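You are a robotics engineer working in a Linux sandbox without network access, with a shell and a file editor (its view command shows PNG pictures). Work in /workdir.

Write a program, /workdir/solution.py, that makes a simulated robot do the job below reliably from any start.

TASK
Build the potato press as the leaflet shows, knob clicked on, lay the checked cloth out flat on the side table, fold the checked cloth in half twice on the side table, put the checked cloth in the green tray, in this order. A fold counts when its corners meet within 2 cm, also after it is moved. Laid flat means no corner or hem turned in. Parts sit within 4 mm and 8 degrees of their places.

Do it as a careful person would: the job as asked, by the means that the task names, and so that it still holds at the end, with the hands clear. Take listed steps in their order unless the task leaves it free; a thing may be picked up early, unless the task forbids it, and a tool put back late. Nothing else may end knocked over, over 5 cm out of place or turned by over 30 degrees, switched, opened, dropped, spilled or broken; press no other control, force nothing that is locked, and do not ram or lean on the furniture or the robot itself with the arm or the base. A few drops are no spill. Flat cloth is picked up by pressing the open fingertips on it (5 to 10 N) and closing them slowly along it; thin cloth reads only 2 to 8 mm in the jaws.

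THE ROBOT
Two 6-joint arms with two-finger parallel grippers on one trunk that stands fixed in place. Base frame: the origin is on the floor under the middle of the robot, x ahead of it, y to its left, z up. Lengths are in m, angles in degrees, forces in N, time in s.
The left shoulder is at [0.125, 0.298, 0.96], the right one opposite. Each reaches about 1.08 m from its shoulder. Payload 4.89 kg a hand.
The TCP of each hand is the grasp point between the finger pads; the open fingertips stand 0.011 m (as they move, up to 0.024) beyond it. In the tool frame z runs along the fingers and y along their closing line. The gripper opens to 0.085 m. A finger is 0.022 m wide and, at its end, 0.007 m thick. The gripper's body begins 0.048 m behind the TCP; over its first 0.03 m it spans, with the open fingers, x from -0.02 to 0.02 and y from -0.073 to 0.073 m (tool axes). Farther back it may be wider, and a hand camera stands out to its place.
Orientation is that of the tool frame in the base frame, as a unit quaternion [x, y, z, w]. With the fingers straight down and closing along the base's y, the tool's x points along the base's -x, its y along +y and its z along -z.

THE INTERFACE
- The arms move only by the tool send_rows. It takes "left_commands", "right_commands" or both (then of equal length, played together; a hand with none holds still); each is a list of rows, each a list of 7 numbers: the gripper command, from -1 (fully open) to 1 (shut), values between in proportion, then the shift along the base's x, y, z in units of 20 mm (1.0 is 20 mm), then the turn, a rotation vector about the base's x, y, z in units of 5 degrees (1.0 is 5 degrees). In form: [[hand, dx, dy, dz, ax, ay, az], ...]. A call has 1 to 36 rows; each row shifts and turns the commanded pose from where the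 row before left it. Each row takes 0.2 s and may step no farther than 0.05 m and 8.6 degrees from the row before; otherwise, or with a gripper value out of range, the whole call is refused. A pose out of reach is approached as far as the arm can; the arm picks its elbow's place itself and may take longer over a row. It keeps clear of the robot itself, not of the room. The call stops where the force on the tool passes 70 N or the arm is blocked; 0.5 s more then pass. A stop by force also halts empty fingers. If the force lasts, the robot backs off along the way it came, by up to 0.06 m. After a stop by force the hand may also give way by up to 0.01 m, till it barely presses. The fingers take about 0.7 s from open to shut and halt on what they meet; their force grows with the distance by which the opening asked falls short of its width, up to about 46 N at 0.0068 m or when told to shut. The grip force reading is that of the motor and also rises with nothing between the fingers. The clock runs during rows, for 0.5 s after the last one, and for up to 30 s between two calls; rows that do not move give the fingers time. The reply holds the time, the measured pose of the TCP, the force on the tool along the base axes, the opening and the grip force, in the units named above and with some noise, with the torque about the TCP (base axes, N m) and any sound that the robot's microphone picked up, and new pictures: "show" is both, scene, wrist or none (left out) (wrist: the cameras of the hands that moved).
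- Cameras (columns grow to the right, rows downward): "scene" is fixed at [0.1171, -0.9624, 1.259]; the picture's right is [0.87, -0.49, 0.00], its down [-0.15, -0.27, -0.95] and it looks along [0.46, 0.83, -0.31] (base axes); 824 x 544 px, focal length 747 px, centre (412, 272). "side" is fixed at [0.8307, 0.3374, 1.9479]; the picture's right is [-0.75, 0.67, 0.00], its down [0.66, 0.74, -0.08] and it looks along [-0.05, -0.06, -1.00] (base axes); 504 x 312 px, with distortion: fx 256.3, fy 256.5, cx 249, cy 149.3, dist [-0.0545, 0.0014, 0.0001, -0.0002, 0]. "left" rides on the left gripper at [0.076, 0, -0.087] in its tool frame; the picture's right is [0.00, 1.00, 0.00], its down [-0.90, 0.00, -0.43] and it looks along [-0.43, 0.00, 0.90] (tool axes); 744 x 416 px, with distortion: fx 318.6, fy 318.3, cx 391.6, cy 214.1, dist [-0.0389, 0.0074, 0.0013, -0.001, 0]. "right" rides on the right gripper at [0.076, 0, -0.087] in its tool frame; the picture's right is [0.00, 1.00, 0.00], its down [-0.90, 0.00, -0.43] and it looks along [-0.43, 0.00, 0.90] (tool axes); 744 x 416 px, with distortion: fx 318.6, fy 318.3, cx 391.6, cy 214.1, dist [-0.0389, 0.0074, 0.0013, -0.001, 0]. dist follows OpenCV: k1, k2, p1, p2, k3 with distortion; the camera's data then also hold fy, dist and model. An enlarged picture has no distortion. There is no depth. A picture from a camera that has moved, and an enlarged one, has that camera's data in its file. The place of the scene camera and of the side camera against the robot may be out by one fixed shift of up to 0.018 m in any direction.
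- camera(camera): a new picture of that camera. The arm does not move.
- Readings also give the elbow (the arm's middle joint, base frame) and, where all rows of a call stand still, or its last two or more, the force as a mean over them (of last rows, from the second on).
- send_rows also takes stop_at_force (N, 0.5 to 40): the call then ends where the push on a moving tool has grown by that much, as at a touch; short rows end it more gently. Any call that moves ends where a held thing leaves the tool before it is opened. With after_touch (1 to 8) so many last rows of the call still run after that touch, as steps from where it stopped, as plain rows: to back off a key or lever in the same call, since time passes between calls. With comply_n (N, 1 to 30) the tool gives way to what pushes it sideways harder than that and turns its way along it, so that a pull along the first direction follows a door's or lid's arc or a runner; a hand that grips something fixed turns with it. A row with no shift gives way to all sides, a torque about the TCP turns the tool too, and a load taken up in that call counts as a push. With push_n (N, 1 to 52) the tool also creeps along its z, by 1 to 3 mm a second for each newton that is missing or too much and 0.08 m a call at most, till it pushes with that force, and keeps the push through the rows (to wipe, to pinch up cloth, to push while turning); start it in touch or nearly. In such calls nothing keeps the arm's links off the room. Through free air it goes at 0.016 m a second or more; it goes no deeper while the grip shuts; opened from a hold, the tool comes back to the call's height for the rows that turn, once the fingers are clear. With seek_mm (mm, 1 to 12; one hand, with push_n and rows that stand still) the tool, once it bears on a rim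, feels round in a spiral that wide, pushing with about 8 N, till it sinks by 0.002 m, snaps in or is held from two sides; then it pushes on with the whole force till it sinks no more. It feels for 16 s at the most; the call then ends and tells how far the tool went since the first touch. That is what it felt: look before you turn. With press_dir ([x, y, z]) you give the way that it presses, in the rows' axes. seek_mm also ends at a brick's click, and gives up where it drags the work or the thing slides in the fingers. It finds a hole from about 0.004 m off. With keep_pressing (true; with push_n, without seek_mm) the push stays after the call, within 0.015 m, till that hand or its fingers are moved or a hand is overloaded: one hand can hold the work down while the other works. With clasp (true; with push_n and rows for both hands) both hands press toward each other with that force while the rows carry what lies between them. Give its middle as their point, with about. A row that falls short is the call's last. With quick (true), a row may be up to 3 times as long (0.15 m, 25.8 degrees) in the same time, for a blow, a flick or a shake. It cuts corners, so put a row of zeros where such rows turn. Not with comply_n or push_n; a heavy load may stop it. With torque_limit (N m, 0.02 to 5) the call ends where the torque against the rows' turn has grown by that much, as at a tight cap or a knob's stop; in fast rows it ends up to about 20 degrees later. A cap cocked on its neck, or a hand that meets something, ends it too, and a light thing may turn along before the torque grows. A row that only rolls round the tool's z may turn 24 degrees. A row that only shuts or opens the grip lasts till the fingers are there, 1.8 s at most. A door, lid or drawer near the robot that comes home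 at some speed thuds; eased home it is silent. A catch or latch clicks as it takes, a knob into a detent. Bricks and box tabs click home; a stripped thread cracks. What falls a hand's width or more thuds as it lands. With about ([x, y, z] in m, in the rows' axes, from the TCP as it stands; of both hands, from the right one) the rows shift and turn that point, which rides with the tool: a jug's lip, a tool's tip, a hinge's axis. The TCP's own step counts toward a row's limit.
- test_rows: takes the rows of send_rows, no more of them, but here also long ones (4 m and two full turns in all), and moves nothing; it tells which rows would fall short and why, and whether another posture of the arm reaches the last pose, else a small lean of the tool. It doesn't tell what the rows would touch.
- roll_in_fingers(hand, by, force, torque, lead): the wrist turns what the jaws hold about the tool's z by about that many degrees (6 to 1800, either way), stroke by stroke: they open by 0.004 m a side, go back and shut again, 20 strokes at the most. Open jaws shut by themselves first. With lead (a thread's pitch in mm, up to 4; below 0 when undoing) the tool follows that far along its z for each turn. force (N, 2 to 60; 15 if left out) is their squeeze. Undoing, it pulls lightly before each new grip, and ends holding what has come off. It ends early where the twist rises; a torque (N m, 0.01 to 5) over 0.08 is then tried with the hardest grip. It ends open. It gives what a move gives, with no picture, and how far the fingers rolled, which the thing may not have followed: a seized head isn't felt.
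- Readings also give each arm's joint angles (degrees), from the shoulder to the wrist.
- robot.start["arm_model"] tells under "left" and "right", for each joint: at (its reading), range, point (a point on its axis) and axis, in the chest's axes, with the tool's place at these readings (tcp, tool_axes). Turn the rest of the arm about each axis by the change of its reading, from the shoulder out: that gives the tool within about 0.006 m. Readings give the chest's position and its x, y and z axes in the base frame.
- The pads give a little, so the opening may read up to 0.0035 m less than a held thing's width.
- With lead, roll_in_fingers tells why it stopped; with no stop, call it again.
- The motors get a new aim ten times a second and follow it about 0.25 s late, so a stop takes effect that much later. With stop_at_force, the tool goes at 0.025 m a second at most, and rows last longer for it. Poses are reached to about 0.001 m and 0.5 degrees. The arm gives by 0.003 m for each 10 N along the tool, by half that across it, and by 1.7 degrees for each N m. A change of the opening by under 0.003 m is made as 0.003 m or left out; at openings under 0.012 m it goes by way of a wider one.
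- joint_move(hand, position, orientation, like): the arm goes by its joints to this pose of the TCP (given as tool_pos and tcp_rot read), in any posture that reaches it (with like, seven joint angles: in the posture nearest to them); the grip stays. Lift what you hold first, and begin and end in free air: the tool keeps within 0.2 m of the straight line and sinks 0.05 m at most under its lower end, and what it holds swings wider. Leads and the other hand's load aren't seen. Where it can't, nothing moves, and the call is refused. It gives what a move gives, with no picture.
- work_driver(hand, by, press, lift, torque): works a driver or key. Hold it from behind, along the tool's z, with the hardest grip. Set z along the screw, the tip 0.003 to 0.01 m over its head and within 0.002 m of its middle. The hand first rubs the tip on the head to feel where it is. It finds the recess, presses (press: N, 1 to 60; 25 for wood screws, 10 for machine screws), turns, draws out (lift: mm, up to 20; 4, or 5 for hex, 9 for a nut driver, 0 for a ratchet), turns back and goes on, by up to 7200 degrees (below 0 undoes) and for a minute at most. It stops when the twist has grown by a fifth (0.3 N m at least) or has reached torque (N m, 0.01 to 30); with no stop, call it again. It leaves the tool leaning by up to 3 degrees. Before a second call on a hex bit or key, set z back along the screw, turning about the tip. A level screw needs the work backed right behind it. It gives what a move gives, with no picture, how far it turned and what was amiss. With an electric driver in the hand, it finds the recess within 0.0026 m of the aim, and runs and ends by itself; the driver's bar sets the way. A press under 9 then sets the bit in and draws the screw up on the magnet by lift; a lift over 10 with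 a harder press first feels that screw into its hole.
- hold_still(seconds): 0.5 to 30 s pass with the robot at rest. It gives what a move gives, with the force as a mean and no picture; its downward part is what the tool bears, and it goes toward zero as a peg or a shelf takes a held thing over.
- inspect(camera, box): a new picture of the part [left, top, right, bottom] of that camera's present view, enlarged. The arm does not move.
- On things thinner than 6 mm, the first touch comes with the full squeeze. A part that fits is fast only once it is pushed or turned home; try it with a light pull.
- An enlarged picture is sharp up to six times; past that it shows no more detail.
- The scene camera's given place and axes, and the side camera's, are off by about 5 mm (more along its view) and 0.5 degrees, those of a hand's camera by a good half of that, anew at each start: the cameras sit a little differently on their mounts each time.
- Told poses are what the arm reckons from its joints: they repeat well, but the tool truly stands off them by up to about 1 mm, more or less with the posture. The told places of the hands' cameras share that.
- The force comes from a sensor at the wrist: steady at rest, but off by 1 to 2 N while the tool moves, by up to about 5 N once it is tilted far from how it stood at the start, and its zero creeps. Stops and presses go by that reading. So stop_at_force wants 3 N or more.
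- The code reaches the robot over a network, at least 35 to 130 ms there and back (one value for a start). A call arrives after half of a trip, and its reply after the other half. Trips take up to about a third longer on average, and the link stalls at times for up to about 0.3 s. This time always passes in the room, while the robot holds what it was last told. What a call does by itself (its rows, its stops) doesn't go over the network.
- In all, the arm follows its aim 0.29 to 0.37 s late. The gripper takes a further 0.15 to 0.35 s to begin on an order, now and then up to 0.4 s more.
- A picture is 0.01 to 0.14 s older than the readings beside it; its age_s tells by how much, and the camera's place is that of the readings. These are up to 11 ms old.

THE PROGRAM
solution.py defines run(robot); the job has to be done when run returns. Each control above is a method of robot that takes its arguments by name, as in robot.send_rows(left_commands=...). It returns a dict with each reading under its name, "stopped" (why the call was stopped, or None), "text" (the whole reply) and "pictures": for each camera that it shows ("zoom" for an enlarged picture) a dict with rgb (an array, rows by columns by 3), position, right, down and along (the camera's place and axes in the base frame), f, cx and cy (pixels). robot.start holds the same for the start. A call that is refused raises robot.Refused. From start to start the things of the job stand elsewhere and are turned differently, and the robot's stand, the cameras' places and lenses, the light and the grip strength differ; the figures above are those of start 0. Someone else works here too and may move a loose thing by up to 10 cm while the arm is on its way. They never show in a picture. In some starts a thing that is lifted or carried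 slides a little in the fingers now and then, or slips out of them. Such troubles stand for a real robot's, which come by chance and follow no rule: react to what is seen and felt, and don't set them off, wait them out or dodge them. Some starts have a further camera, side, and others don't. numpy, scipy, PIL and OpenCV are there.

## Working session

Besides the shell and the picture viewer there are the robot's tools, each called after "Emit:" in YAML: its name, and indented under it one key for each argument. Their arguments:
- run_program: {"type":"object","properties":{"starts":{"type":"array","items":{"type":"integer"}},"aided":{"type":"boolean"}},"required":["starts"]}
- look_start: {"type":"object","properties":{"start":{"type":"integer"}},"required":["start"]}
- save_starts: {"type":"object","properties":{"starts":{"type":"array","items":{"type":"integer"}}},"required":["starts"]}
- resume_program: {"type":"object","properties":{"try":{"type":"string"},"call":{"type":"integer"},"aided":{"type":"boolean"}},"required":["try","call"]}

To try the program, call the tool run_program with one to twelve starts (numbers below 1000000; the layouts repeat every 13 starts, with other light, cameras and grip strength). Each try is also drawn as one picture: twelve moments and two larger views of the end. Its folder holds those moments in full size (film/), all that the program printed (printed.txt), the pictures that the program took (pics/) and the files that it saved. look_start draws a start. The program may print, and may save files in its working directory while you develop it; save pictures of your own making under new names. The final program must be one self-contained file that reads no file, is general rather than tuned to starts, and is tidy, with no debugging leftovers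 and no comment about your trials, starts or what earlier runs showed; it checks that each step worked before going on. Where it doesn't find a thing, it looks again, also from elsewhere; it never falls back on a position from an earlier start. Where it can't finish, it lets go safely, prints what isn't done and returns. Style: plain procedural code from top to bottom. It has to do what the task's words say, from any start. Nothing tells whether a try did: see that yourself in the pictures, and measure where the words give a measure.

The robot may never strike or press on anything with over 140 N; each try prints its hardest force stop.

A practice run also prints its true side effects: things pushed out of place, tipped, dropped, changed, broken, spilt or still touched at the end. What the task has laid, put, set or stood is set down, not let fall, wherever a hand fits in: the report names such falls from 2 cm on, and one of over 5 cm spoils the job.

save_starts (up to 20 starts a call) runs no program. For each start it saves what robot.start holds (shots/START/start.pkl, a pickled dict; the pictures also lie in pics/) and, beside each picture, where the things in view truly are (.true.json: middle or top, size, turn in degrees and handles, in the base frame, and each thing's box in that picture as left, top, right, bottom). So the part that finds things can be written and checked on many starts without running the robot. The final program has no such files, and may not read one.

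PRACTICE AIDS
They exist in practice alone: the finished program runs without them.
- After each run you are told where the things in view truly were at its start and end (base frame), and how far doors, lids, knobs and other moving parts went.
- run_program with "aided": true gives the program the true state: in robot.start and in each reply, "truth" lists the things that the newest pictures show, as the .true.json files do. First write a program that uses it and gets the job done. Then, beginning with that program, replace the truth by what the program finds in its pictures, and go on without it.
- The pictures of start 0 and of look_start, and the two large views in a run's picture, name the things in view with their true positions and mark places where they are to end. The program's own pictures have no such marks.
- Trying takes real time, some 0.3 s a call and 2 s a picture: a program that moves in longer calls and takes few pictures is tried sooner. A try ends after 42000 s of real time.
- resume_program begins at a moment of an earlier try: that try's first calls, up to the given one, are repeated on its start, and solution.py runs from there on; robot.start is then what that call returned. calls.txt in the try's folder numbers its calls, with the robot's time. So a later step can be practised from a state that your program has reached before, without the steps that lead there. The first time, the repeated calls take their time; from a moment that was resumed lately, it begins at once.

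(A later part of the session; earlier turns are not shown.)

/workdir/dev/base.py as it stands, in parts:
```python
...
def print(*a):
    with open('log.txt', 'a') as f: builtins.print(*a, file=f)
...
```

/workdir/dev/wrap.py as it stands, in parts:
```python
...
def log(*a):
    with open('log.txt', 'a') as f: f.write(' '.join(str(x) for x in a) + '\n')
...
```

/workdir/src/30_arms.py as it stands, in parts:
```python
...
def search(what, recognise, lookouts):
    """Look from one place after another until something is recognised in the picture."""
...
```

```bash
cd /workdir; cat src/40_press.py; cat dev/x_half.py dev/build.sh dev/kin.py
```

```text
# ---------------------------------------------------------------- the press

def find_parts(name, rise=0.0, others=()):
    """Roughly where a round thing is, and where those of the others are that show in the same picture."""
    avoid = state["ruled out"] + ([] if state["press"] is None else [state["press"]])

    def recognise(picture):
        middle, score = spot(picture, name, rise, avoid=avoid)
        if score > LOOKS[name]["least"] - 2 * rise:
            found = [spot(picture, other, avoid=avoid) for other in others]
            return middle, [place for place, score in found if score > 0.5]

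    try:
        return search(name, recognise, LOOKOUTS)
    except Failed:
        state["ruled out"] = []
        raise


def calibrate():
    """Learn how the left camera sits on its mount, from four views of the lid."""
    z = TABLE + LOOKS["lid"]["rings"][0][0]
    for _ in range(4):
        middle, _ = find_parts("lid")
        views = []
        for yaw, ahead, depth in ((80, 0, 0.27), (80, 0.085, 0.23), (-80, 0.085, 0.23), (-80, 0, 0.27)):
            picture = look_over(middle, z, yaw, ahead, depth, 0.07)
            middle, share, pixels = outline(picture, "lid", middle, search=0.016)
            if share < 0.6:
                break
            views.append((picture, pixels))
        else:
            error, misfit = mount_error(views, middle)
            if misfit < 0.0005:
                state["mount"] = error
                return
    raise Failed("the views of the lid do not agree")


def free_yaw(middle, others):
    """The turn of the hand over a part that keeps its fingers and camera farthest from other things."""
    def room(yaw):
        outermost = middle + np.array([0.06, 0.06, -0.085])[:, None] * along(yaw + np.array([90, -90, 0]))
        nearest = min(distance(point, other) for point in outermost for other in others)
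        return min(nearest, 0.1) - 1e-4 * abs(yaw + 45)

    return max(range(-90, 90, 15), key=room)


def take(name, middle, rise, others):
    """Grip a part. Gives its place and the height of the fingertips over its foot."""
    part = PARTS[name]
    top = TABLE + rise + part["top"]
    yaw = free_yaw(middle, others) if others else -80
    depth = max(0.22, ABOVE_PRESS + 0.111 - top)
    picture = look_over(middle, top, yaw, 0.04, depth, LOOKS[name]["rings"][0][1] + 0.03, part["opening"])
    middle, share, _ = outline(picture, name, middle, rise, 0.015)
    if share < 0.55:
        state["ruled out"].append(middle)
        raise Failed(f"the {name} is not where it was")

    grasp = pose("left", middle, TABLE + rise + part["grip"], yaw)
    move({"left": [(np.append(middle, z), grasp[1]) for z in (max(ABOVE_PRESS, top + 0.03), top + 0.012)]}, step=0.03)
    again, share, _ = outline(look(), name, middle, rise, 0.008)
    if share < 0.6 or distance(again, middle) > 0.003:
        raise Failed(f"the {name} has moved")
    if move({"left": [grasp]}, step=0.01, stop_at_force=6) and tip("left")[2] > grasp[0][2] + 0.004:
        raise Failed(f"the fingers met something over the {name}")
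    set_fingers(["left"], [0.0])
    state["taken from"] = tip("left"), turn_of("left")
    check_held(name)
    return tip("left")[2] - TABLE - rise


def check_held(name):
    if abs(width("left") - PARTS[name]["width"]) > 0.004:
        raise Failed(f"the {name} is not in the fingers")


def let_go(name):
    set_fingers(["left"], [min(OPEN, PARTS[name]["width"] + 0.016)])
    state["taken from"] = None
    move({"left": shifted("left", [0, 0, 0.04])}, step=0.025)


def put_back(name):
    """Set a part that is still in the fingers down where it was taken, and free the hand."""
    if state["taken from"]:
        set_fingers(["left"], [0.0] * 4)
    if state["taken from"] and width("left") > 0.008:
        point, turn = state["taken from"]
        if distance(tip("left"), point) > 0.025:
            above = point + [0, 0, 0.15]
            move({"left": shifted("left", [0, 0, above[2] - tip("left")[2]]) + [(above, turn), (point + [0, 0, 0.025], turn)]}, step=0.03)
        move({"left": [(point - [0, 0, 0.005], turn)]}, step=0.005, stop_at_force=5)
    let_go(name)


def aim_at_press(name, z, turn):
    """With a part in hand at height z, find the middle of what it goes onto."""
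    onto, rise, top = PARTS[name]["onto"]
    beside = 0.06 * unit(turn.apply([-1, 0, 0])[:2])
    for _ in range(3):
        move({"left": [(np.append(state["press"] + beside, z), turn)]}, step=0.04)
        check_held(name)
        picture = look(state["press"], TABLE + top, 0.065)
        middle, share, _ = outline(picture, onto, state["press"], rise, 0.015)
        stayed = state["axis"] is not None and distance(middle, state["axis"]) < 0.003
        if share > (0.35 if stayed else 0.55):
            state["press"] = state["axis"] = state["axis"] if stayed else middle
            pin, share, _ = outline(picture, "pin", middle, PARTS["plunger"]["rise"], 0.004)
            if name in ("lid", "knob") and share > 0.6 and distance(pin, middle) < 0.004:
                return pin if name == "knob" else (pin + state["axis"]) / 2
            return state["axis"]
        move({"left": shifted("left", np.append(beside, 0.06))})
        middle, score = spot(look(), onto, rise, near=state["press"])
        if score < 0.2:
            break
        state["press"] = middle
    state["press"] = None
    raise Failed("the press is not where it was")


def put_on(name, grip):
    """Carry the part in hand to the press and lower it till it sits; the knob is pressed till it clicks."""
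    part = PARTS[name]
    clear = TABLE + part["onto"][2] + grip
    seat = TABLE + part["rise"] + grip
    turn = pose("left", state["press"], seat, -80)[1] if turn_of("left").apply([0, 0, 1])[2] < -0.999 else turn_of("left")
    move({"left": shifted("left", [0, 0, max(clear + 0.04, TABLE + 0.115 + grip) - tip("left")[2]])}, step=0.04)
    check_held(name)
    for attempt in range(3):
        aim = aim_at_press(name, tip("left")[2], turn)
        move({"left": [(np.append(aim, z), turn) for z in (clear + 0.03, clear + 0.012)]}, step=0.03)
        check_held(name)
        touched = any(move({"left": [(np.append(aim, z), turn)]}, step=0.005, stop_at_force=5) for z in (seat + 0.01, seat - 0.008))
        if touched and tip("left")[2] > seat + (0.004 if attempt else 0.02):
            press_down(["left"], 10, 3, seek_mm=5)
        if touched and -0.006 < tip("left")[2] - seat < 0.02 and (name != "knob" or click()):
            return
        move({"left": shifted("left", [0, 0, clear + 0.04 - tip("left")[2]])}, step=0.02)
    raise Failed(f"the {name} does not go into its place")


def click():
    """Press the knob home. Tells whether it was heard to click."""
    for force in (35, 52):
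        if "snap" not in state["now"]["text"]:
            press_down(["left"], force, 10)
    return "snap" in state["now"]["text"]


def sits_in_press(name):
    """Look whether a part stands at its height and in the middle of the press."""
    part = PARTS[name]
    raise_hands(["left"])
    picture = look_over(state["press"], TABLE + part["rise"] + part["top"], -80, 0.02, 0.19, 0.07, OPEN)
    middle, share, _ = outline(picture, "pin" if name == "plunger" else name, state["press"], part["rise"], 0.008)
    return share > 0.55 and distance(middle, state["press"]) < 0.007


def build_press():
    calibrate()
    names = list(PARTS)
    for index, name in enumerate(names):
        part, on_press, trouble = PARTS[name], False, None
        state["ruled out"] = []
        for _ in range(8):
            try:
                if state["press"] is None:
                    state["press"], _ = find_parts(*part["onto"][:2])
                if on_press:
                    on_press = False
                    grip = take(name, state["press"], part["rise"], [])
                else:
                    middle, others = find_parts(name, others=names[index + 1:])
                    grip = take(name, middle, 0.0, others + [state["press"]])
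                put_on(name, grip)
                let_go(name)
                if name == "knob" or sits_in_press(name):
                    break
                on_press, trouble = True, f"the {name} does not sit right"
            except Failed as reason:
                trouble = reason
                put_back(name)
        else:
            raise Failed(trouble)
    find_built_press()


def find_built_press():
    """Look closely where the finished press stands; if it is not there, search for it by its knob."""
    rise = PARTS["lid"]["rise"]
    raise_hands(["left"])
    for _ in range(4):
        picture = look_over(state["press"], TABLE + rise, -80, 0.02, 0.24, 0.08, OPEN)
        middle, share, _ = outline(picture, "lid", state["press"], rise, 0.02)
        if share > 0.55:
            state["press"] = middle
            return
        state["ruled out"].append(state["press"])
        state["press"], _ = find_parts("knob", PARTS["knob"]["rise"])
    raise Failed("the press is not to be seen")


def make_room():
    """Slide the press to the left, in the fork of the open fingers, where it stands in the cloth's way."""
    for _ in range(4):
        press, goal = state["press"], state["tray side"] + 0.58
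        if press[1] > goal - 0.02:
            return
        way = np.clip(heading((state["edge"] + 0.19 - press[0], goal - press[1])), 80, 100)
        end = press + along(way) * (goal - press[1]) / along(way)[1]

        def fork(behind, z):
            return pose("left", behind, z, way - 180, 45, way)

        raise_hands(["left"])
        move({"left": [fork(press - 0.07 * along(way), ABOVE_PRESS + 0.03)]}, opening=0.06)
        move({"left": [fork(press - 0.07 * along(way), TABLE + z) for z in (0.05, 0.018)]}, step=0.025)
        move({"left": [fork(end - 0.038 * along(way), TABLE + 0.018)]}, step=0.012)
        move({"left": [fork(end - 0.075 * along(way), z) for z in (TABLE + 0.02, ABOVE_PRESS + 0.03)]}, step=0.03)
        move({"left": [pose("left", end - 0.075 * along(way), ABOVE_PRESS + 0.03, -80)]})
        state["press"], state["ruled out"] = end, []
        find_built_press()
    raise Failed("the press stays in the cloth's way")

ROUNDS = 9
ATTEMPTS = 1
def arches(): return ((0.006, 0.025), (0.012, 0.025)) if startno() % 2 else ((0.014, 0.045), (0.014, 0.02))
#!/bin/bash
# build.sh            -> final ; build.sh dev [extra.py] -> with logging proxy
cd /workdir
if [ "$1" = dev ]; then cat src/*.py dev/wrap.py $2 > solution.py; else cat src/*.py > solution.py; fi
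python -m py_compile solution.py && rm -rf __pycache__ && wc -l solution.py
"""exact kinematics (offline)"""
import pickle, numpy as np
from scipy.spatial.transform import Rotation as Rot
M=pickle.load(open('/workdir/shots/1/start.pkl','rb'))['arm_model']
IDX=[0,1,3,4,5,6]
def model(h):
    m=M[h]; return [np.array(m[k],float)[IDX] for k in ('at','range','point','axis')]+[np.array(m['tcp']),np.array(m['tool_axes']).T]
MOD={h:model(h) for h in M}
def fk(h,q):
    at,rg,P,A,t,T=MOD[h]; R=np.eye(3); o=np.zeros(3); ps=[]; ax=[]
    for i in range(6):
        ps.append(R@P[i]+o); ax.append(R@A[i]); r=Rot.from_rotvec(A[i]*np.radians(q[i]-at[i])).as_matrix()
        o=o+R@(P[i]-r@P[i]); R=R@r
    up=np.array([0,0,.96])
    return R@t+o+up, R@T, np.array(ps)+up, np.array(ax)
def ik(h,p,R,q):
    q=np.array(q,float)
    for _ in range(60):
        t,T,ps,ax=fk(h,q); e=np.r_[p-t,0.3*Rot.from_matrix(R@T.T).as_rotvec()]
        if np.linalg.norm(e)<2e-4: break
        J=np.vstack([np.cross(ax,t-ps).T,0.3*ax.T]); d=J.T@np.linalg.solve(J@J.T+1e-4*np.eye(6),e)
        q+=np.degrees(d*min(1,0.3/np.abs(d).max()))
    return q,np.linalg.norm(e)
def home(h): return MOD[h][0].copy()
def margin(h,q):
    rg=MOD[h][1]; m=np.minimum(q-rg[:,0],rg[:,1]-q); return m.min(),int(m.argmin())+1
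def track(h,poses,q=None,tip=0.024):
    """poses: (tip point, Rotation)"""
    q=home(h) if q is None else q; out=[]
    for p,R in poses:
        t0,T0,_,_=fk(h,q); t1=p-R.apply([0,0,tip]); sw=(R*Rot.from_matrix(T0).inv()).as_rotvec()
        n=1+int(max(np.linalg.norm(t1-t0)/.06,np.linalg.norm(sw)/.25))
        for s in np.arange(1,n+1)/n: q,e=ik(h,t0+s*(t1-t0),Rot.from_rotvec(s*sw).as_matrix()@T0,q)
        out.append((q.copy(),e))
    return out
```

```bash
cd /workdir; cat dev/wrap.py; cat dev/sum.py; ls runs | tail -30 | tr '\n' ' '; ls runs/018_start92 2>/dev/null | head -20 | tr '\n' ' '
```

```text
# ================================================================ dev only: logging proxy
import pickle as _pk, sys as _sys, os as _os, traceback as _tb, functools as _ft, warnings as _w
_D = dict(n=0, truth=None, depth=0, calls=0)
def log(*a):
    with open('log.txt', 'a') as f: f.write(' '.join(str(x) for x in a) + '\n')
def _r(v, k=1000): return str((np.array(v, float) * k).round().astype(int).tolist()).replace(' ', '')
def startno(): return int(_os.getcwd().split('start')[-1].split('_')[0])
def _true(name):
    for t in _D['truth'] or []:
        if t['name'] == name: return t
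def _who():
    f = _sys._getframe(2); out = []
    while f and f.f_code.co_name != '_solution_run':
        if not f.f_code.co_name.startswith(('_', '<')): out.append(f.f_code.co_name)
        f = f.f_back
    return out
def _cloth(tag):
    t = _true('checked cloth')
    if t and 'own_corners' in t: log('CLOTH', tag, t.get('lies_open'), _r(np.array(t['own_corners']) - [0, 0, .74]))
class _Proxy:
    def __init__(s, r): s._r = r; s.start = r.start; s.Refused = r.Refused
    def __getattr__(s, k):
        fn = getattr(s._r, k)
        def _call(**kw):
            r = fn(**kw); who = _who(); _D['calls'] += 1
            if k in ('camera', 'inspect'):
                _D['truth'] = r.get('truth'); _D['n'] += 1
                p = list(r['pictures'].values())[0]
                tag = _D.pop('tag', None) or '-'.join([w for w in who if w not in ('look', 'look_over', 'search', 'run', 'call')][:2]).replace('_', '')+('Z' if k == 'inspect' else '')
                _pk.dump(dict(p, truth=r.get('truth'), mount=state.get('mount'), edge=state.get('edge'), now={a: b for a, b in state['now'].items() if a not in ('pictures', 'truth', 'text')}), open(f"p{_D['n']:03d}_{tag}.pkl", 'wb'))
                log('  pic', _D['n'], tag, 'call', _D['calls'])
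                if 'findcloth' in tag and k == 'inspect': _cloth(tag)
            elif k == 'send_rows':
                hs = [h for h in HANDS if h + '_commands' in kw]
                odd = [l[:150] for l in r['text'].split('\n') if 'reach' in l or 'short' in l or 'meet' in l or 'heard' in l or 'felt' in l]
                log('  %.1f #%d' % (r['clock'], _D['calls']), '/'.join([w for w in who if w not in ('send', 'move', 'run', 'call')][:3]), len(kw[hs[0] + '_commands']),
                    *['%s %s F%s w%.1f' % (h[0], _r(np.array(r[h + '_tool_pos']) + Rotation.from_quat(r[h + '_tcp_rot']).apply([0, 0, TIP])), _r(r[h + '_force'], 1), 1000 * r[h + '_grip_width']) for h in hs],
                    ('STOP ' + r['stopped'][:110]) if r['stopped'] else '', ('ODD ' + str(odd)) if odd else '')
            return r
        return _call
def _trace(name, show=lambda v: ''):
    fn = globals()[name]
    @_ft.wraps(fn)
    def _w(*a, **k):
        try: v = fn(*a, **k)
        except Failed as e: log('FAIL', name, [x for x in a if isinstance(x, str)], e); raise
        log('OK', name, [x for x in a if isinstance(x, str)], show(v)); return v
    globals()[name] = _w
def _f(v): return np.round(v, 4).tolist() if v is not None else None
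for _n in ('corner_height', 'take', 'put_on', 'sits_in_press', 'aim_at_press', 'click', 'lies_square', 'corners_of', 'corner_gaps', 'sides_of', 'front_edge', 'outmost_tip'): _trace(_n, lambda v: _f(np.array(v, float)) if v is not None else '')
for _n in ('build_press', 'make_room', 'lay_flat', 'fold_once', 'fold_again', 'put_in_tray', 'take_tips', 'take_hem', 'draw_out', 'fetch_from_tray', 'undo_pinch', 'spread', 'pinch', 'give_up_hold', 'put_back'):
    if _n in globals(): _trace(_n)
_trace('outline', lambda v: (_f(v[0]), round(v[1], 2))); _trace('spot', lambda v: (_f(v[0]), round(v[1], 2)))
_trace('mount_error', lambda v: (_f(v[0]), round(v[1], 5))); _trace('tray_in', lambda v: v and (_f(v[0]), round(v[1], 1)))
_trace('cloth_in', lambda v: round(v['area'] / CLOTH ** 2, 3))
def probe(name):
    for cam in PROBES.get(name, ()):
        _D['tag'] = name + cam[0]
        if cam == 'scene':
            if 'scene' not in _D: _D['scene'] = state['robot']._r.camera(camera='scene')['pictures']['scene']; _D['calls'] += 1
            c = _D['scene']; m = np.mean([tip(h) for h in HANDS if state['opening'][h] < 0.06] or [tip('right')], 0); m[2] = max(0.76, m[2] - 0.06); u = project(c, m[:2] + [0.04, 0], m[2]); s = 0.18 * c['f'] / ((m - c['position']) @ c['along'])
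            b = np.clip([u - [s, .6 * s], u + [s, .6 * s]], 0, c['rgb'].shape[1::-1]).astype(int).ravel().tolist()
            if b[2] > b[0] + 20 and b[3] > b[1] + 20: state['robot'].inspect(camera='scene', box=b)
            else: state['robot'].camera(camera='scene')
        else: state['robot'].camera(camera=cam)
    if name in PROBES: _cloth(name)
PROBES = dict(arched=('left',), f2hang=('left',), clamp0=('left',), clamp1=('left',), carry=('scene',), intray=('left',))
_solution_run = run
def run(robot):
    try: (globals().get('experiment') or _solution_run)(_Proxy(robot))
    except Exception: log('CRASH', _tb.format_exc()); print('CRASH', _tb.format_exc()[-120:])
    log('END', state['now']['clock'])
"""sum.py RUN [starts] : compact fold summary"""
import sys,glob,re,numpy as np
run=sys.argv[1]; sel=sys.argv[2].split(',') if len(sys.argv)>2 else None
for d in sorted(glob.glob(f'/workdir/runs/{run}_*'),key=lambda d:int(d.split('start')[-1].split('_')[0])):
    n=d.split('start')[-1]
    if sel and n not in sel: continue
    out=[]
    for l in open(d+'/log.txt'):
        if l.startswith('CLOTH'):
            t=l.split(); c=np.array(eval(t[3])); tag=t[1].replace('findcloth-','').replace('Z','')
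            if tag=='layflat': out.append('L%s'%t[2]+(':'+','.join(map(str,c[:,2])) if float(t[2])>.9 else ''))
            elif tag in('foldonce','undone','arched'):
                o=np.argsort(c[:,0]); f=lambda a,b:(lambda v:'%d,%d,%d'%tuple(v))((c[a]-c[b])*(1 if c[a,2]>=c[b,2] else -1)); out.append('%s[%s %s]'%(tag[:5],f(*o[:2]),f(*o[2:])))
            else:
                D=np.linalg.norm(c[:,None]-c,axis=2).max(); Dx=np.linalg.norm(c[:,None,:2]-c[:,:2],axis=2).max()
                out.append('%s=%d/%d'%(tag,D,Dx)+('(%d,%d,%d)'%tuple(np.ptp(c,axis=0)) if tag in('foldagain','putintray') else ''))
        elif re.search(r'set_fingers/pinch/\S+ 1 |set_fingers/put_in',l) and l.startswith('  ') and 'pic' not in l:
            out.append(l.split()[2].split('/')[-1].replace('take_','').replace('fold_','f')[:4]+'w'+','.join(re.findall(r' w([\d.]+)',l)))
        elif l.startswith('FAIL') and not re.match(r'FAIL (pinch|build|lay_flat)',l): out.append('<'+l.split()[1]+':'+l.split(']',1)[1].strip()[-24:][:24]+'>' if 'stopped' not in l else '<'+l.split()[1]+':'+l.split('):')[1][:22]+'>')
        elif l.startswith('OK corner_height'): out.append('h%.0f'%(1000*float(l.split()[-1])))
        elif l.startswith('OK fetch'): out.append('fetch')
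        elif l.startswith('OK smooth'): out.append('iron')
        elif l.startswith('OK draw_out'): out.append('draw')
    print(n,' '.join(out))
017_start85 017_start86 017_start87 017_start88 017_start89 017_start90 018_start100 018_start102 018_start103 018_start91 018_start92 018_start93 018_start94 018_start95 018_start96 018_start97 018_start98 018_start99 019_start104 019_start105 019_start106 019_start107 019_start108 019_start110 019_start111 019_start112 019_start113 019_start114 019_start115 019_start116 calls.txt film film.png log.txt p001_begin.pkl p002_findparts-calibrate.pkl p003_calibrate-buildpressZ.pkl p004_calibrate-buildpressZ.pkl p005_calibrate-buildpressZ.pkl p006_calibrate-buildpressZ.pkl p007_findparts-buildpress.pkl p008_findparts-buildpress.pkl p009_take-buildpressZ.pkl p010_take-buildpress.pkl p011_aimatpress-putonZ.pkl p012_sitsinpress-buildpressZ.pkl p013_findparts-buildpress.pkl p014_take-buildpressZ.pkl p015_take-buildpress.pkl p016_aimatpress-putonZ.pkl 
```

```bash
cd /workdir; grep -n "def fold_again" -A32 /tmp/src_018/50_cloth.py; grep -n "def fold_again" -A22 /tmp/src_017/50_cloth.py; grep -n "def pinch" -A10 /tmp/src_017/50_cloth.py
```

```text
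267:def fold_again(corners):
268-    """Lift the strip by its middle and lay it down doubled, the new fold just over the table's edge."""
269-    edge, y = state["edge"], state["tray side"] + 0.105
270-    open_side, fold_side = corners[1:3].mean(0), corners[[0, 3]].mean(0)
271-    inward = unit(fold_side - open_side)
272-    yaw = heading(corners[2:].mean(0) - corners[:2].mean(0))
273-    pinch({"left": (open_side + 0.018 * inward, yaw - 90), "right": (fold_side - 0.022 * inward, yaw + 90)}, 0.05, second_force())
274-    for force in (10, 13):
275-        if not holds("left", state["one ridge"] + 0.0003):
276-            undo_pinch("left", 0.05)
277-            probe("undone")
278-            gather(["left"], 0.05, force)
279-    check_cloth_held(["left"], state["one ridge"] + 0.0003)
280-    check_cloth_held(["right"])
281-    half = distance(tip("left"), tip("right")) / 2
282-
283-    def both(way, aside=0.0):
284-        return {hand: [pose(hand, (edge + x, y + SIDE[hand] * (half + aside)), TABLE + z, -90 * SIDE[hand], lean)
285-                       for x, z, lean in way] for hand in HANDS}
286-
287-    move({hand: [pose(hand, tip(hand)[:2], TABLE + 0.18, -90 * SIDE[hand])] for hand in HANDS}, step=0.04)
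288-    probe("f2hang")
289-    move(both(((0.275, 0.18, 10), (0.285, 0.16, 15), (0.225, 0.125, 15), (0.165, 0.07, 25), (0.105, 0.032, 38),
290-               (0.06, 0.018, 50), (0.03, 0.013, 62), (0.0, 0.011, 70), (-0.001, 0.005, 70))), step=0.03)
291-    check_cloth_held(HANDS)
292-    probe("f2laid")
293-    move(both([(-0.003, 0.008, 70)] * 3), opening=0.018)
294-    move(both([(-0.003, 0.008, 70)], 0.045), step=0.015)
295-    move(both(((0.003, 0.022, 70), (0.06, 0.06, 55), (0.12, 0.12, 30), (0.12, 0.17, 10)), 0.05), step=0.03)
296-
297-    cloth = find_cloth(y)
298-    return cloth
299-
254:def fold_again(corners):
255-    """Lift the strip by its middle and lay it down doubled, the new fold just over the table's edge."""
256-    edge, y = state["edge"], state["tray side"] + 0.14
257-    open_side, fold_side = corners[1:3].mean(0), corners[[0, 3]].mean(0)
258-    inward = unit(fold_side - open_side)
259-    yaw = heading(corners[2:].mean(0) - corners[:2].mean(0))
260-    spots = {"left": (open_side + 0.018 * inward, yaw - 90), "right": (fold_side - 0.022 * inward, yaw + 90)}
261-    pinch(spots, 0.05)
262-    for _ in range(2):
263-        thin = {hand: spots[hand] for hand in HANDS if not holds(hand, state["one ridge"] + 0.0004)}
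264-        if thin:
265-            move({hand: shifted(hand, [0, 0, -0.012]) for hand in thin}, opening=0.056)
266-            pinch(thin, 0.056, 10)
267-    check_cloth_held(HANDS)
268-    half = distance(tip("left"), tip("right")) / 2
269-    move({hand: [pose(hand, tip(hand)[:2], TABLE + 0.18, -90 * SIDE[hand])] for hand in HANDS}, step=0.04)
270-    probe("f2hang")
271-    way = ((0.275, 0.18, 10), (0.285, 0.16, 15), (0.225, 0.125, 15), (0.165, 0.07, 25), (0.105, 0.032, 38),
272-           (0.06, 0.018, 50), (0.03, 0.013, 62), (0.0, 0.011, 70), (-0.001, 0.005, 70))
273-    move_abreast([abreast((edge + x, y), TABLE + z, half, lean) for x, z, lean in way], step=0.03)
274-    check_cloth_held(HANDS)
275-    probe("f2laid")
276-    draw_back(0.02)
46:def pinch(spots, bite, force=7):
47-    """Press the open fingertips on the cloth and shut them slowly along it. spots: place and yaw by hand."""
48-    paths = {}
49-    for hand, (place, yaw) in spots.items():
50-        outward = yaw if abs(wrap(yaw - heading(place - ARM_BASE[hand][:2]))) < 90 else yaw + 180
51-        heights = (0.12 if tip(hand)[2] > TABLE + 0.06 else 0.03, 0.03, 0.014, 0.005)
52-        paths[hand] = [over_cloth(hand, place, height, yaw, outward) for height in heights]
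53-    move({hand: path[:1] for hand, path in paths.items()}, opening=bite)
54-    move({hand: path[1:] for hand, path in paths.items()}, step=0.023)
55-    set_fingers(spots, [bite, bite, *np.arange(bite - 0.005, 0.0115, -0.005), 0, 0, 0], push_n=force, press_dir=[0, 0, -1])
56-    move({hand: shifted(hand, [0, 0, 0.02]) for hand in spots}, step=0.02)
```

```bash
cd /workdir; python dev/sum.py 018 | cut -c1-900
```

```text
91 <take:the plunger has moved> <put_on: the held thing left t> <take:knob is not where it was> <take:knob is not where it was> <take:knob is not where it was> <take:knob is not where it was>
92 L0.32 L0.85 L0.92:1,3,10,1 L0.99:13,1,1,16 iron L1.0:6,1,1,16 foldonceturned=342/342 undon[6,-3,2 4,3,1] undon[5,-3,2 7,1,1] <fold_again: fingers as it should be>
93 <take:the plunger has moved> L0.29 L1.0:6,1,1,19 <take_hem: fingers as it should be> L0.99:5,1,1,19 L1.0:2,3,11,1 L0.98:14,1,1,18 iron L0.99:9,1,1,13 foldo[-2,1,1 -8,0,12] undon[-2,0,1 -9,-1,12] f2hang=50/47 f2laid=34/29 foldagain=35/29(25,20,20) clamp0=35/29 put_w3.2 clamp1=36/30 carry=46/42 intray=28/24 putintray=28/24(23,11,18)
94 L0.29 L0.87 L1.0:2,12,1,2 foldo[2,-1,4 0,9,4] f2hang=27/27 f2laid=11/10 foldagain=11/10(9,8,9) clamp0=11/10 put_w4.2 clamp1=10/10 carry=50/48 intray=34/33 putintray=35/34(33,21,10)
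95 L0.31 L0.46 L0.67 L0.86 L1.0:1,1,3,1 iron L1.0:1,1,3,1 foldo[-5,3,2 4,-8,2] undon[-5,3,3 4,-5,2] undon[-3,5,2 3,-4,1] <fold_again: fingers as it should be>
96 L0.28 L0.88 L0.98:1,15,6,2 foldo[1,-1,3 -5,9,5] f2hang=28/27 f2laid=11/10 foldagain=11/10(9,6,6) clamp0=11/10 put_w4.0 clamp1=11/10 carry=44/41 intray=73/73 putintray=72/72(19,72,13)
97 L0.27 draw L0.34 L0.78 L0.91:1,3,6,1 L1.0:3,1,1,21 <take_hem: the held thing left t> L1.0:2,-8,1,21 L0.91:1,3,4,1 <take_hem: the held thing left t> L0.91:1,3,4,1
98 L0.18 draw L0.26 L0.47 <take_hem:rm fell short of its aim> L0.47 <take_hem:rm fell short of its aim> L0.47 <take_hem:rm fell short of its aim> L0.47 <take_hem:rm fell short of its aim> L0.47 <take_hem:rm fell short of its aim> L0.47 <take_hem:rm fell short of its aim>
99 L0.3 L0.86 L0.99:3,10,16,1 foldonceturned=339/339 undon[-13,19,4 -15,13,0] undon[-7,28,3 -12,9,1] f2hang=60/45 f2laid=60/60 foldagain=60/60(45,41,7) clamp0=60/60 put_w2.9 clamp1=60/60 carry=57/56 intray=44/44 putintray=48/48(48,30,9)
100 <aim_at_press:rm fell short of its aim> <put_on:rm fell short of its aim> <put_back:rm fell short of its aim> <give_up_hold:rm fell short of its aim>
102 L0.3 draw L0.39 L0.75 L1.0:1,12,4,1 foldo[3,2,1 -2,0,5] f2hang=26/26 f2laid=14/10 foldagain=15/10(8,8,11) clamp0=15/10 put_w4.4 clamp1=15/10 carry=25/24 intray=15/14 putintray=15/14(14,7,9)
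103 L0.19 draw L0.22 L0.26 draw L0.33 L0.46 L0.44 draw L0.43 draw L0.43 draw
```

```bash
cd /workdir; python dev/sum.py 019 | cut -c1-800
```

```text
104 
105 L0.32 tipw2.4 tipw2.0 L0.85 hemw2.4,2.4 L1.0:1,15,18,11 h16 hemw2.4,2.4 L1.0:20,1,1,10 h8 foncw2.4,2.4 foldo[-3,1,1 -12,-5,15] fagaw3.6 arche[-3,0,1 -14,-4,15] fagaw10.9 f2hang=117/104 foldagain=146/146(60,134,12) <fold_again: second fold do not meet>
106 L0.29 tipw1.9 tipw1.7 L0.9 hemw1.9,2.4 L0.91:5,3,9,1 hemw1.9,2.4 L0.9 hemw1.9,2.4 L0.92:8,3,13,1 hemw1.9,2.4 L0.9 hemw1.9,2.4 L0.91:7,3,23,1 hemw1.9,2.4 L0.98:10,1,6,13 h5 foncw2.4,2.4 foldo[-3,4,2 -15,-6,10] fagaw4.8 arche[-3,3,2 -18,-5,9] fagaw4.8 f2hang=35/25 foldagain=40/39(33,36,18) <fold_again: second fold do not meet>
107 L0.29 tipw1.9 tipw2.9 L0.87 hemw1.6,2.6 L0.99:1,13,5,2 h3 foncw2.6,2.6 foldo[1,0,3 -2,8,7] fagaw3.5 arche[1,-1,3 -2,9,8] fagaw3.5 f2hang=46/45 foldagain=43/43(43,26,9) <put_in_tray:rm fell short of its aim>
108 L0.31 tipw2.0 tipw3.2 L0.55 <take_hem:rm fell short of its aim> L0.55 tipw1.6 tipw2.0 L0.71 hemw3.6,2.4 L0.89 hemw5.2,2.4 L0.88 hemw2.0,2.0 L0.91:1,4,3,12 hemw4.4,2.4 L0.86 hemw2.8,1.6 L0.91:1,2,7,8 hemw6.0,2.4
110 L0.27 tipw1.6 draw L0.33 tipw2.4 tipw1.6 L0.76 hemw1.6,2.4 L0.99:1,16,12,1 h10 hemw2.4,1.6 L1.0:4,1,1,21 h19 hemw1.6,0.0 <take_hem: fingers as it should be> L0.99:5,-12,1,20 hemw2.4,2.4 L0.98:1,1,6,1 hemw2.4,2.4 L0.89 hemw2.0,2.4 L0.9 hemw2.4,2.7
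111 <put_on:id is not in the fingers> <take:the lid has moved> L0.18 tipw1.3 draw L0.24 tipw2.0 tipw1.7 L0.64 hemw0.0,2.3 <take_hem: fingers as it should be> L0.62 tipw1.7 tipw2.0 L0.75 hemw2.3,2.6 L0.88 hemw2.3,4.3 L0.87 hemw2.3,2.3 L0.85 hemw2.0,2.3 L0.91:5,15,4,4 hemw2.3,2.0
112 L0.3 tipw2.4 tipw1.8 L0.87 hemw1.8,1.8 L0.99:3,11,3,1 h2 foncw2.8,2.4 foldo[2,2,1 13,21,6] fagaw2.4 arche[1,1,1 -1,10,8] fagaw6.3 f2hang=27/26 foldagain=17/17(12,15,7) <fold_again: second fold do not meet>
113 <put_on:ve is not in the fingers> <take:the knob has moved> L0.31 tipw2.3 tipw1.2 L0.66 hemw1.6,2.3 L0.71 hemw0.0,1.6 <take_hem: fingers as it should be> L0.71 tipw3.1 tipw2.0 L0.82 hemw2.0,2.3 L0.91:3,4,1,13 hemw2.0,2.3 L0.85 hemw2.3,2.3 L0.91:3,4,1,16 hemw2.0,2.3 L0.87 hemw2.3,2.3
114 L0.35 tipw2.3 tipw2.1 L0.85 hemw2.3,2.3 L0.97:1,19,17,1 h17 hemw2.3,1.6 L0.98:17,1,2,20 h10 foncw2.3,2.3 foldo[-3,4,2 -23,-9,22] fagaw5.7 arche[-3,3,2 -26,-5,22] fagaw3.6 f2hang=51/37 foldagain=50/44(44,35,25) <put_in_tray:rm fell short of its aim>
115 <take:the lid has moved> L0.3 tipw2.0 draw L0.41 tipw2.0 tipw2.0 L0.85 hemw2.4,2.4 L1.0:1,16,16,1 h15 hemw2.4,2.4 L0.99:20,1,1,20 h10 foncw2.4,2.4 foldo[-5,2,0 -29,-12,21] fagaw2.0 arche[-2,0,2 -33,-10,21] fagaw4.0 f2hang=59/41 foldagain=60/55(55,30,25) <put_in_tray:rm fell short of its aim>
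116 <take:the sieve has moved> L0.19 tipw2.0 draw L0.22 tipw2.4 tipw1.6 L0.61 hemw2.0,2.4 <spread:rm fell short of its aim> L0.28 tipw0.0 tipw2.4 draw L0.31 tipw0.0 tipw6.8 draw L0.33 tipw1.2 tipw2.8 L0.49 hemw1.6,0.0 <take_hem: fingers as it should be> L0.47 tipw1.6 tipw0.8 tipw2.4 L0.37 tipw2.8 tipw2.4
```

```bash
cd /workdir; cat dev/sheet.py; python dev/sheet.py 019 findcloth-layflatZ 9 215 106,108,111,113; python -c "
from PIL import Image; print(Image.open('m.png').size)"
```

```text
import sys; sys.path.insert(0,'/workdir/dev')
from vis import *
import os
run, pats, cols, W = sys.argv[1], sys.argv[2].split(','), int(sys.argv[3]), int(sys.argv[4])
sel = sys.argv[5].split(',') if len(sys.argv) > 5 else None
ims=[]
for d in sorted(glob.glob(f'/workdir/runs/{run}_*'), key=lambda d:int(d.split('start')[-1].split('_')[0])):
    n=d.split('start')[-1]
    if sel and n not in sel: continue
    for f in sorted(glob.glob(d+'/p[0-9]*.pkl')):
        nm=os.path.basename(f)[:-4].split('_',1)[1]
        if nm in pats:
            im=bgr(pickle.load(open(f,'rb'))); im=cv2.resize(im,(W,int(W*im.shape[0]/im.shape[1])),interpolation=cv2.INTER_AREA)
            im=cv2.convertScaleAbs(im,alpha=min(2,200/np.percentile(im.max(2),95)))
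            cv2.putText(im,n+' '+os.path.basename(f)[1:-4],(4,14),0,0.45,(0,255,255),1); ims.append(im)
tile(ims,cols); print(len(ims))
35
(1935, 480)
```

View /workdir/m.png

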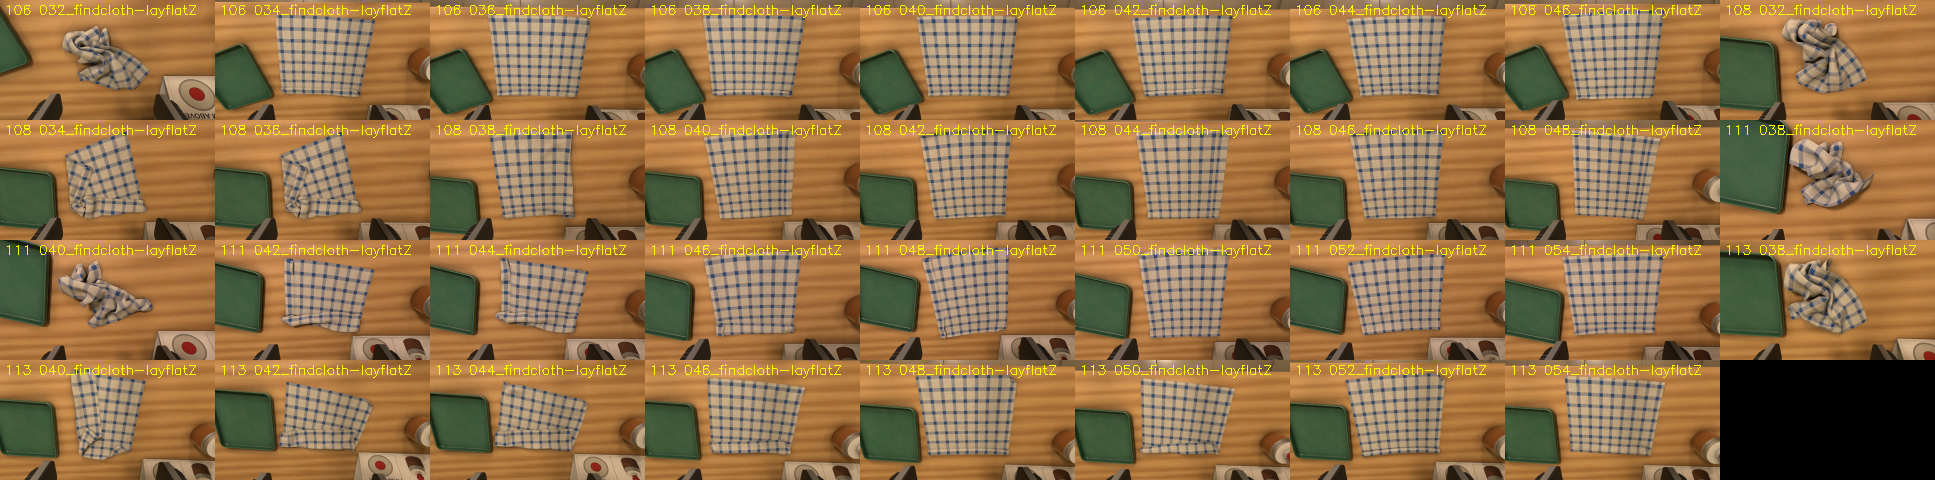

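```bash
cd /workdir; grep -rn "second_force" dev/*.py /tmp/src_018/*.py | grep def; grep -A1 -n "def second_force" /tmp/src_018/*.py; ls dev | tr '\n' ' '; for r in 014 016 018; do for d in runs/${r}_*; do echo -n "$(basename $d): "; grep -E "set_fingers/(pinch|gather)/fold_again +1 |set_fingers/gather/pinch +1 " $d/log.txt | tail -3 | sed -E 's/.* l \[[^ ]* F[^ ]* (w[0-9.]+)( r \[[^ ]* F[^ ]* (w[0-9.]+))?.*/\1 \3/' | tr '\n' '|'; grep "CLOTH findcloth-layflat" $d/log.txt | tail -1 | cut -d' ' -f3-; done; done 2>/dev/null | cut -c1-170
```

```text
/tmp/src_018/50_cloth.py:338:def second_force():
/tmp/src_018/50_cloth.py:338:def second_force():
/tmp/src_018/50_cloth.py-339-    return 7
base.py build.sh cmp.py crop.py e1.py e10.py e11.py e2.py e3.py e4.py e5.py e6.py e7.py e8.py e9.py ears.py ears2.py kin.py lib.py mock.py mock2.py mont.py sheet.py sum.py t1.py t10.py t11.py t12.py t2.py t3.py t4.py t5.py t6.py t7.py t8.py t9.py vis.py wrap.py x_ear.py x_half.py x_kin.py x_press.py 014_start65: 0.99 [[624,-15,6],[953,-13,14],[956,319,2],[631,316,1]]
014_start66: 1.0 [[959,-8,5],[624,1,1],[623,330,1],[958,322,6]]
014_start67: 0.99 [[623,-7,3],[953,-2,14],[957,329,5],[625,326,1]]
014_start68: 1.0 [[625,9,7],[953,11,14],[957,343,11],[626,340,3]]
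014_start69: 0.95 [[958,83,1],[640,79,22],[624,407,1],[954,388,4]]
014_start70: 0.99 [[622,25,1],[945,37,12],[957,358,7],[627,359,1]]
014_start71: 1.0 [[645,32,1],[973,46,15],[959,377,12],[629,363,1]]
014_start72: 0.98 [[665,55,1],[987,79,17],[970,415,9],[645,377,13]]
014_start73: 0.99 [[634,-20,4],[957,4,14],[955,327,7],[630,312,1]]
014_start74: 1.0 [[957,64,2],[622,67,1],[623,398,1],[948,384,21]]
014_start75: 1.0 [[961,58,14],[630,60,1],[630,397,1],[955,389,18]]
014_start76: 0.99 [[649,59,4],[983,72,4],[968,401,5],[643,391,1]]
016_start1: 016_start14: 016_start16: 016_start27: 016_start29: 016_start3: 016_start40: 016_start42: 016_start53: 016_start55: 016_start66: 016_start68: 018_start100: 01
018_start103: 0.43 [[674,308,1],[599,320,8],[752,194,3],[988,262,29]]
018_start91: 018_start92: 1.0 [[949,-7,6],[616,6,1],[622,341,1],[946,323,16]]
018_start93: 0.99 [[953,11,9],[616,10,1],[615,346,1],[947,342,13]]
018_start94: 1.0 [[616,10,2],[947,18,12],[950,345,1],[615,342,2]]
018_start95: 1.0 [[971,95,1],[944,421,1],[611,397,3],[643,64,1]]
018_start96: 0.98 [[614,34,1],[942,36,15],[947,366,6],[619,367,2]]
018_start97: 0.91 [[640,22,1],[902,42,3],[886,377,4],[620,354,1]]
018_start98: 0.47 [[899,152,17],[881,71,25],[769,363,1],[902,379,4]]
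018_start99: 0.99 [[625,-4,3],[948,25,10],[932,344,16],[612,323,1]]
```

```bash
cd /workdir; for d in runs/014_* runs/016_* runs/018_start9[2-69] runs/018_start102; do python - "$d" <<'E'
import sys,re,os
d=sys.argv[1]
if not os.path.exists(d+'/log.txt'): sys.exit()
L=open(d+'/log.txt').read().split('\n')
out=[];last=''
for i,l in enumerate(L):
    if l.startswith('CLOTH'): last=l
    if re.search(r'(pinch|gather)/(pinch/)?fold_again',l) and 'set_fingers' in l and ' r [' in l and not out:
        out=[re.sub(r'.*? (l \[.*)',r'\1',l)[:90], last.split(' ',3)[-1]]
print(os.path.basename(d),*out)
E
done
```

```text
014_start65 l [786,163,743] F[-2,1,7] w4.0 r [783,34,742] F[0,1,6] w3.5   [[615,177,1],[953,173,1],[952,180,9],[623,176,3]]
014_start66 l [784,161,743] F[1,-1,7] w3.2 r [783,31,742] F[-1,-1,9] w3.6   [[955,174,1],[618,172,4],[614,179,6],[949,171,15]]
014_start67 l [786,167,743] F[1,-1,7] w2.9 r [785,40,743] F[-2,1,7] w3.5   [[613,180,1],[951,180,1],[951,186,8],[618,182,1]]
014_start68
014_start69
014_start70
014_start71
014_start72
014_start73 l [785,173,743] F[1,0,7] w3.2 r [782,47,743] F[-1,1,7] w2.0   [[616,184,1],[936,170,1],[952,192,14],[623,188,2]]
014_start74
014_start75
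014_start76
016_start1
016_start14
016_start16
016_start27
016_start29
016_start3
016_start40
016_start42
016_start53
016_start55
016_start66
016_start68
018_start92
018_start93
018_start94
018_start95
018_start96
018_start99
018_start102
```

```bash
cd /workdir; ls runs | cut -d_ -f1 | uniq -c | tr '\n' ' '; ls runs/016_start1 | head -5; grep -n "fold_again" runs/018_start95/log.txt | cut -c1-150 | head -14; grep -n "fold_again" runs/018_start94/log.txt | cut -c1-150 | head -6;  grep -n "gather" runs/018_start94/log.txt | tail -4| cut -c1-150; grep -n "gather" runs/018_start95/log.txt | tail -12 | cut -c1-150
```

```text
      1 002       1 003       6 004       8 005      12 006      12 007      12 008      12 009      12 010      12 011      12 012      12 013      12 014       1 015      12 016      12 017      12 018      12 019 calls.txt
film
film.png
log.txt
p001_begin-experiment.pkl
355:  412.5 #218 pinch/fold_again 13 l [787,258,860] F[-1,1,1] w50.5 r [787,128,859] F[1,0,0] w50.2  
356:  414.1 #219 pinch/fold_again 4 l [787,258,772] F[0,-1,0] w50.5 r [787,128,773] F[1,0,0] w50.2  
357:  416.0 #220 pinch/fold_again 6 l [786,259,745] F[0,0,1] w50.5 r [786,129,745] F[1,-1,0] w50.2  
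359:  426.2 #222 gather/pinch/fold_again 2 l [787,259,758] F[0,0,-1] w2.3 r [786,129,756] F[1,1,-1] w3.3  
361:  427.4 #223 undo_pinch/fold_again 2 l [787,259,746] F[0,0,2] w2.3  
362:  430.8 #224 set_fingers/undo_pinch/fold_again 11 l [787,259,740] F[0,0,6] w50.2  
366:  436.4 #226 set_fingers/gather/fold_again 12 l [787,259,743] F[1,1,10] w2.3  
367:  437.6 #227 gather/fold_again 2 l [787,259,759] F[0,0,0] w2.3  
368:  438.8 #228 undo_pinch/fold_again 2 l [787,259,746] F[1,1,1] w2.3  
369:  442.3 #229 set_fingers/undo_pinch/fold_again 11 l [787,259,740] F[0,1,5] w50.5  
373:  452.0 #231 set_fingers/gather/fold_again 12 l [787,259,743] F[-1,0,12] w7.6  
374:  453.8 #232 gather/fold_again 2 l [787,259,758] F[0,0,0] w2.3  
375:FAIL fold_again [] the cloth is not in the fingers as it should be
260:  273.5 #160 pinch/fold_again 12 l [786,188,860] F[0,1,0] w50.5 r [785,59,860] F[1,0,0] w50.2  
261:  275.1 #161 pinch/fold_again 4 l [786,188,772] F[0,1,1] w50.5 r [784,59,773] F[0,0,0] w50.2  
262:  277.1 #162 pinch/fold_again 6 l [785,188,745] F[0,0,1] w50.5 r [785,59,745] F[0,0,0] w50.2  
264:  287.8 #164 gather/pinch/fold_again 2 l [785,188,759] F[-1,0,1] w4.9 r [784,59,757] F[0,0,0] w4.9  
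266:  289.6 #165 fold_again 5 l [785,188,921] F[0,0,0] w4.9 r [784,58,921] F[0,1,0] w4.9  
269:  294.5 #167 fold_again 20 l [591,163,745] F[0,0,0] w4.9 r [592,34,745] F[-1,-1,-1] w4.6  
239:  248.6 #147 set_fingers/gather/pinch 12 l [935,179,741] F[-1,2,7] w2.3 r [628,179,742] F[-1,-2,8] w2.3  
240:  249.8 #148 gather/pinch/fold_once 2 l [934,179,757] F[-1,1,0] w2.3 r [627,179,758] F[0,0,0] w2.3  
263:  286.6 #163 set_fingers/gather/pinch 12 l [786,188,742] F[-3,1,8] w4.9 r [785,60,742] F[0,1,7] w4.9  
264:  287.8 #164 gather/pinch/fold_again 2 l [785,188,759] F[-1,0,1] w4.9 r [784,59,757] F[0,0,0] w4.9  
254:  285.7 #162 set_fingers/gather/pinch 9 l [930,128,743] F[-1,1,8] w2.0 r [680,118,741] F[3,2,6] w2.3  
255:  286.9 #163 gather/pinch/take_hem 2 l [930,128,759] F[0,0,0] w2.0 r [679,117,757] F[0,0,-1] w2.3  
284:  326.2 #178 set_fingers/gather/pinch 9 l [942,122,743] F[-2,0,7] w1.7 r [638,106,741] F[1,1,7] w2.6  
285:  327.5 #179 gather/pinch/take_hem 2 l [942,123,759] F[-1,1,0] w1.7 r [638,105,757] F[1,-1,-1] w2.6  
334:  388.8 #205 set_fingers/gather/pinch 12 l [944,257,742] F[-2,0,8] w2.3 r [639,233,741] F[2,-3,7] w2.3  
335:  390.0 #206 gather/pinch/fold_once 2 l [944,257,759] F[1,0,1] w2.3 r [640,233,758] F[2,0,0] w2.3  
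358:  424.4 #221 set_fingers/gather/pinch 12 l [788,259,743] F[0,0,10] w2.3 r [787,129,742] F[1,0,10] w7.3  
359:  426.2 #222 gather/pinch/fold_again 2 l [787,259,758] F[0,0,-1] w2.3 r [786,129,756] F[1,1,-1] w3.3  
366:  436.4 #226 set_fingers/gather/fold_again 12 l [787,259,743] F[1,1,10] w2.3  
367:  437.6 #227 gather/fold_again 2 l [787,259,759] F[0,0,0] w2.3  
373:  452.0 #231 set_fingers/gather/fold_again 12 l [787,259,743] F[-1,0,12] w7.6  
374:  453.8 #232 gather/fold_again 2 l [787,259,758] F[0,0,0] w2.3  
```

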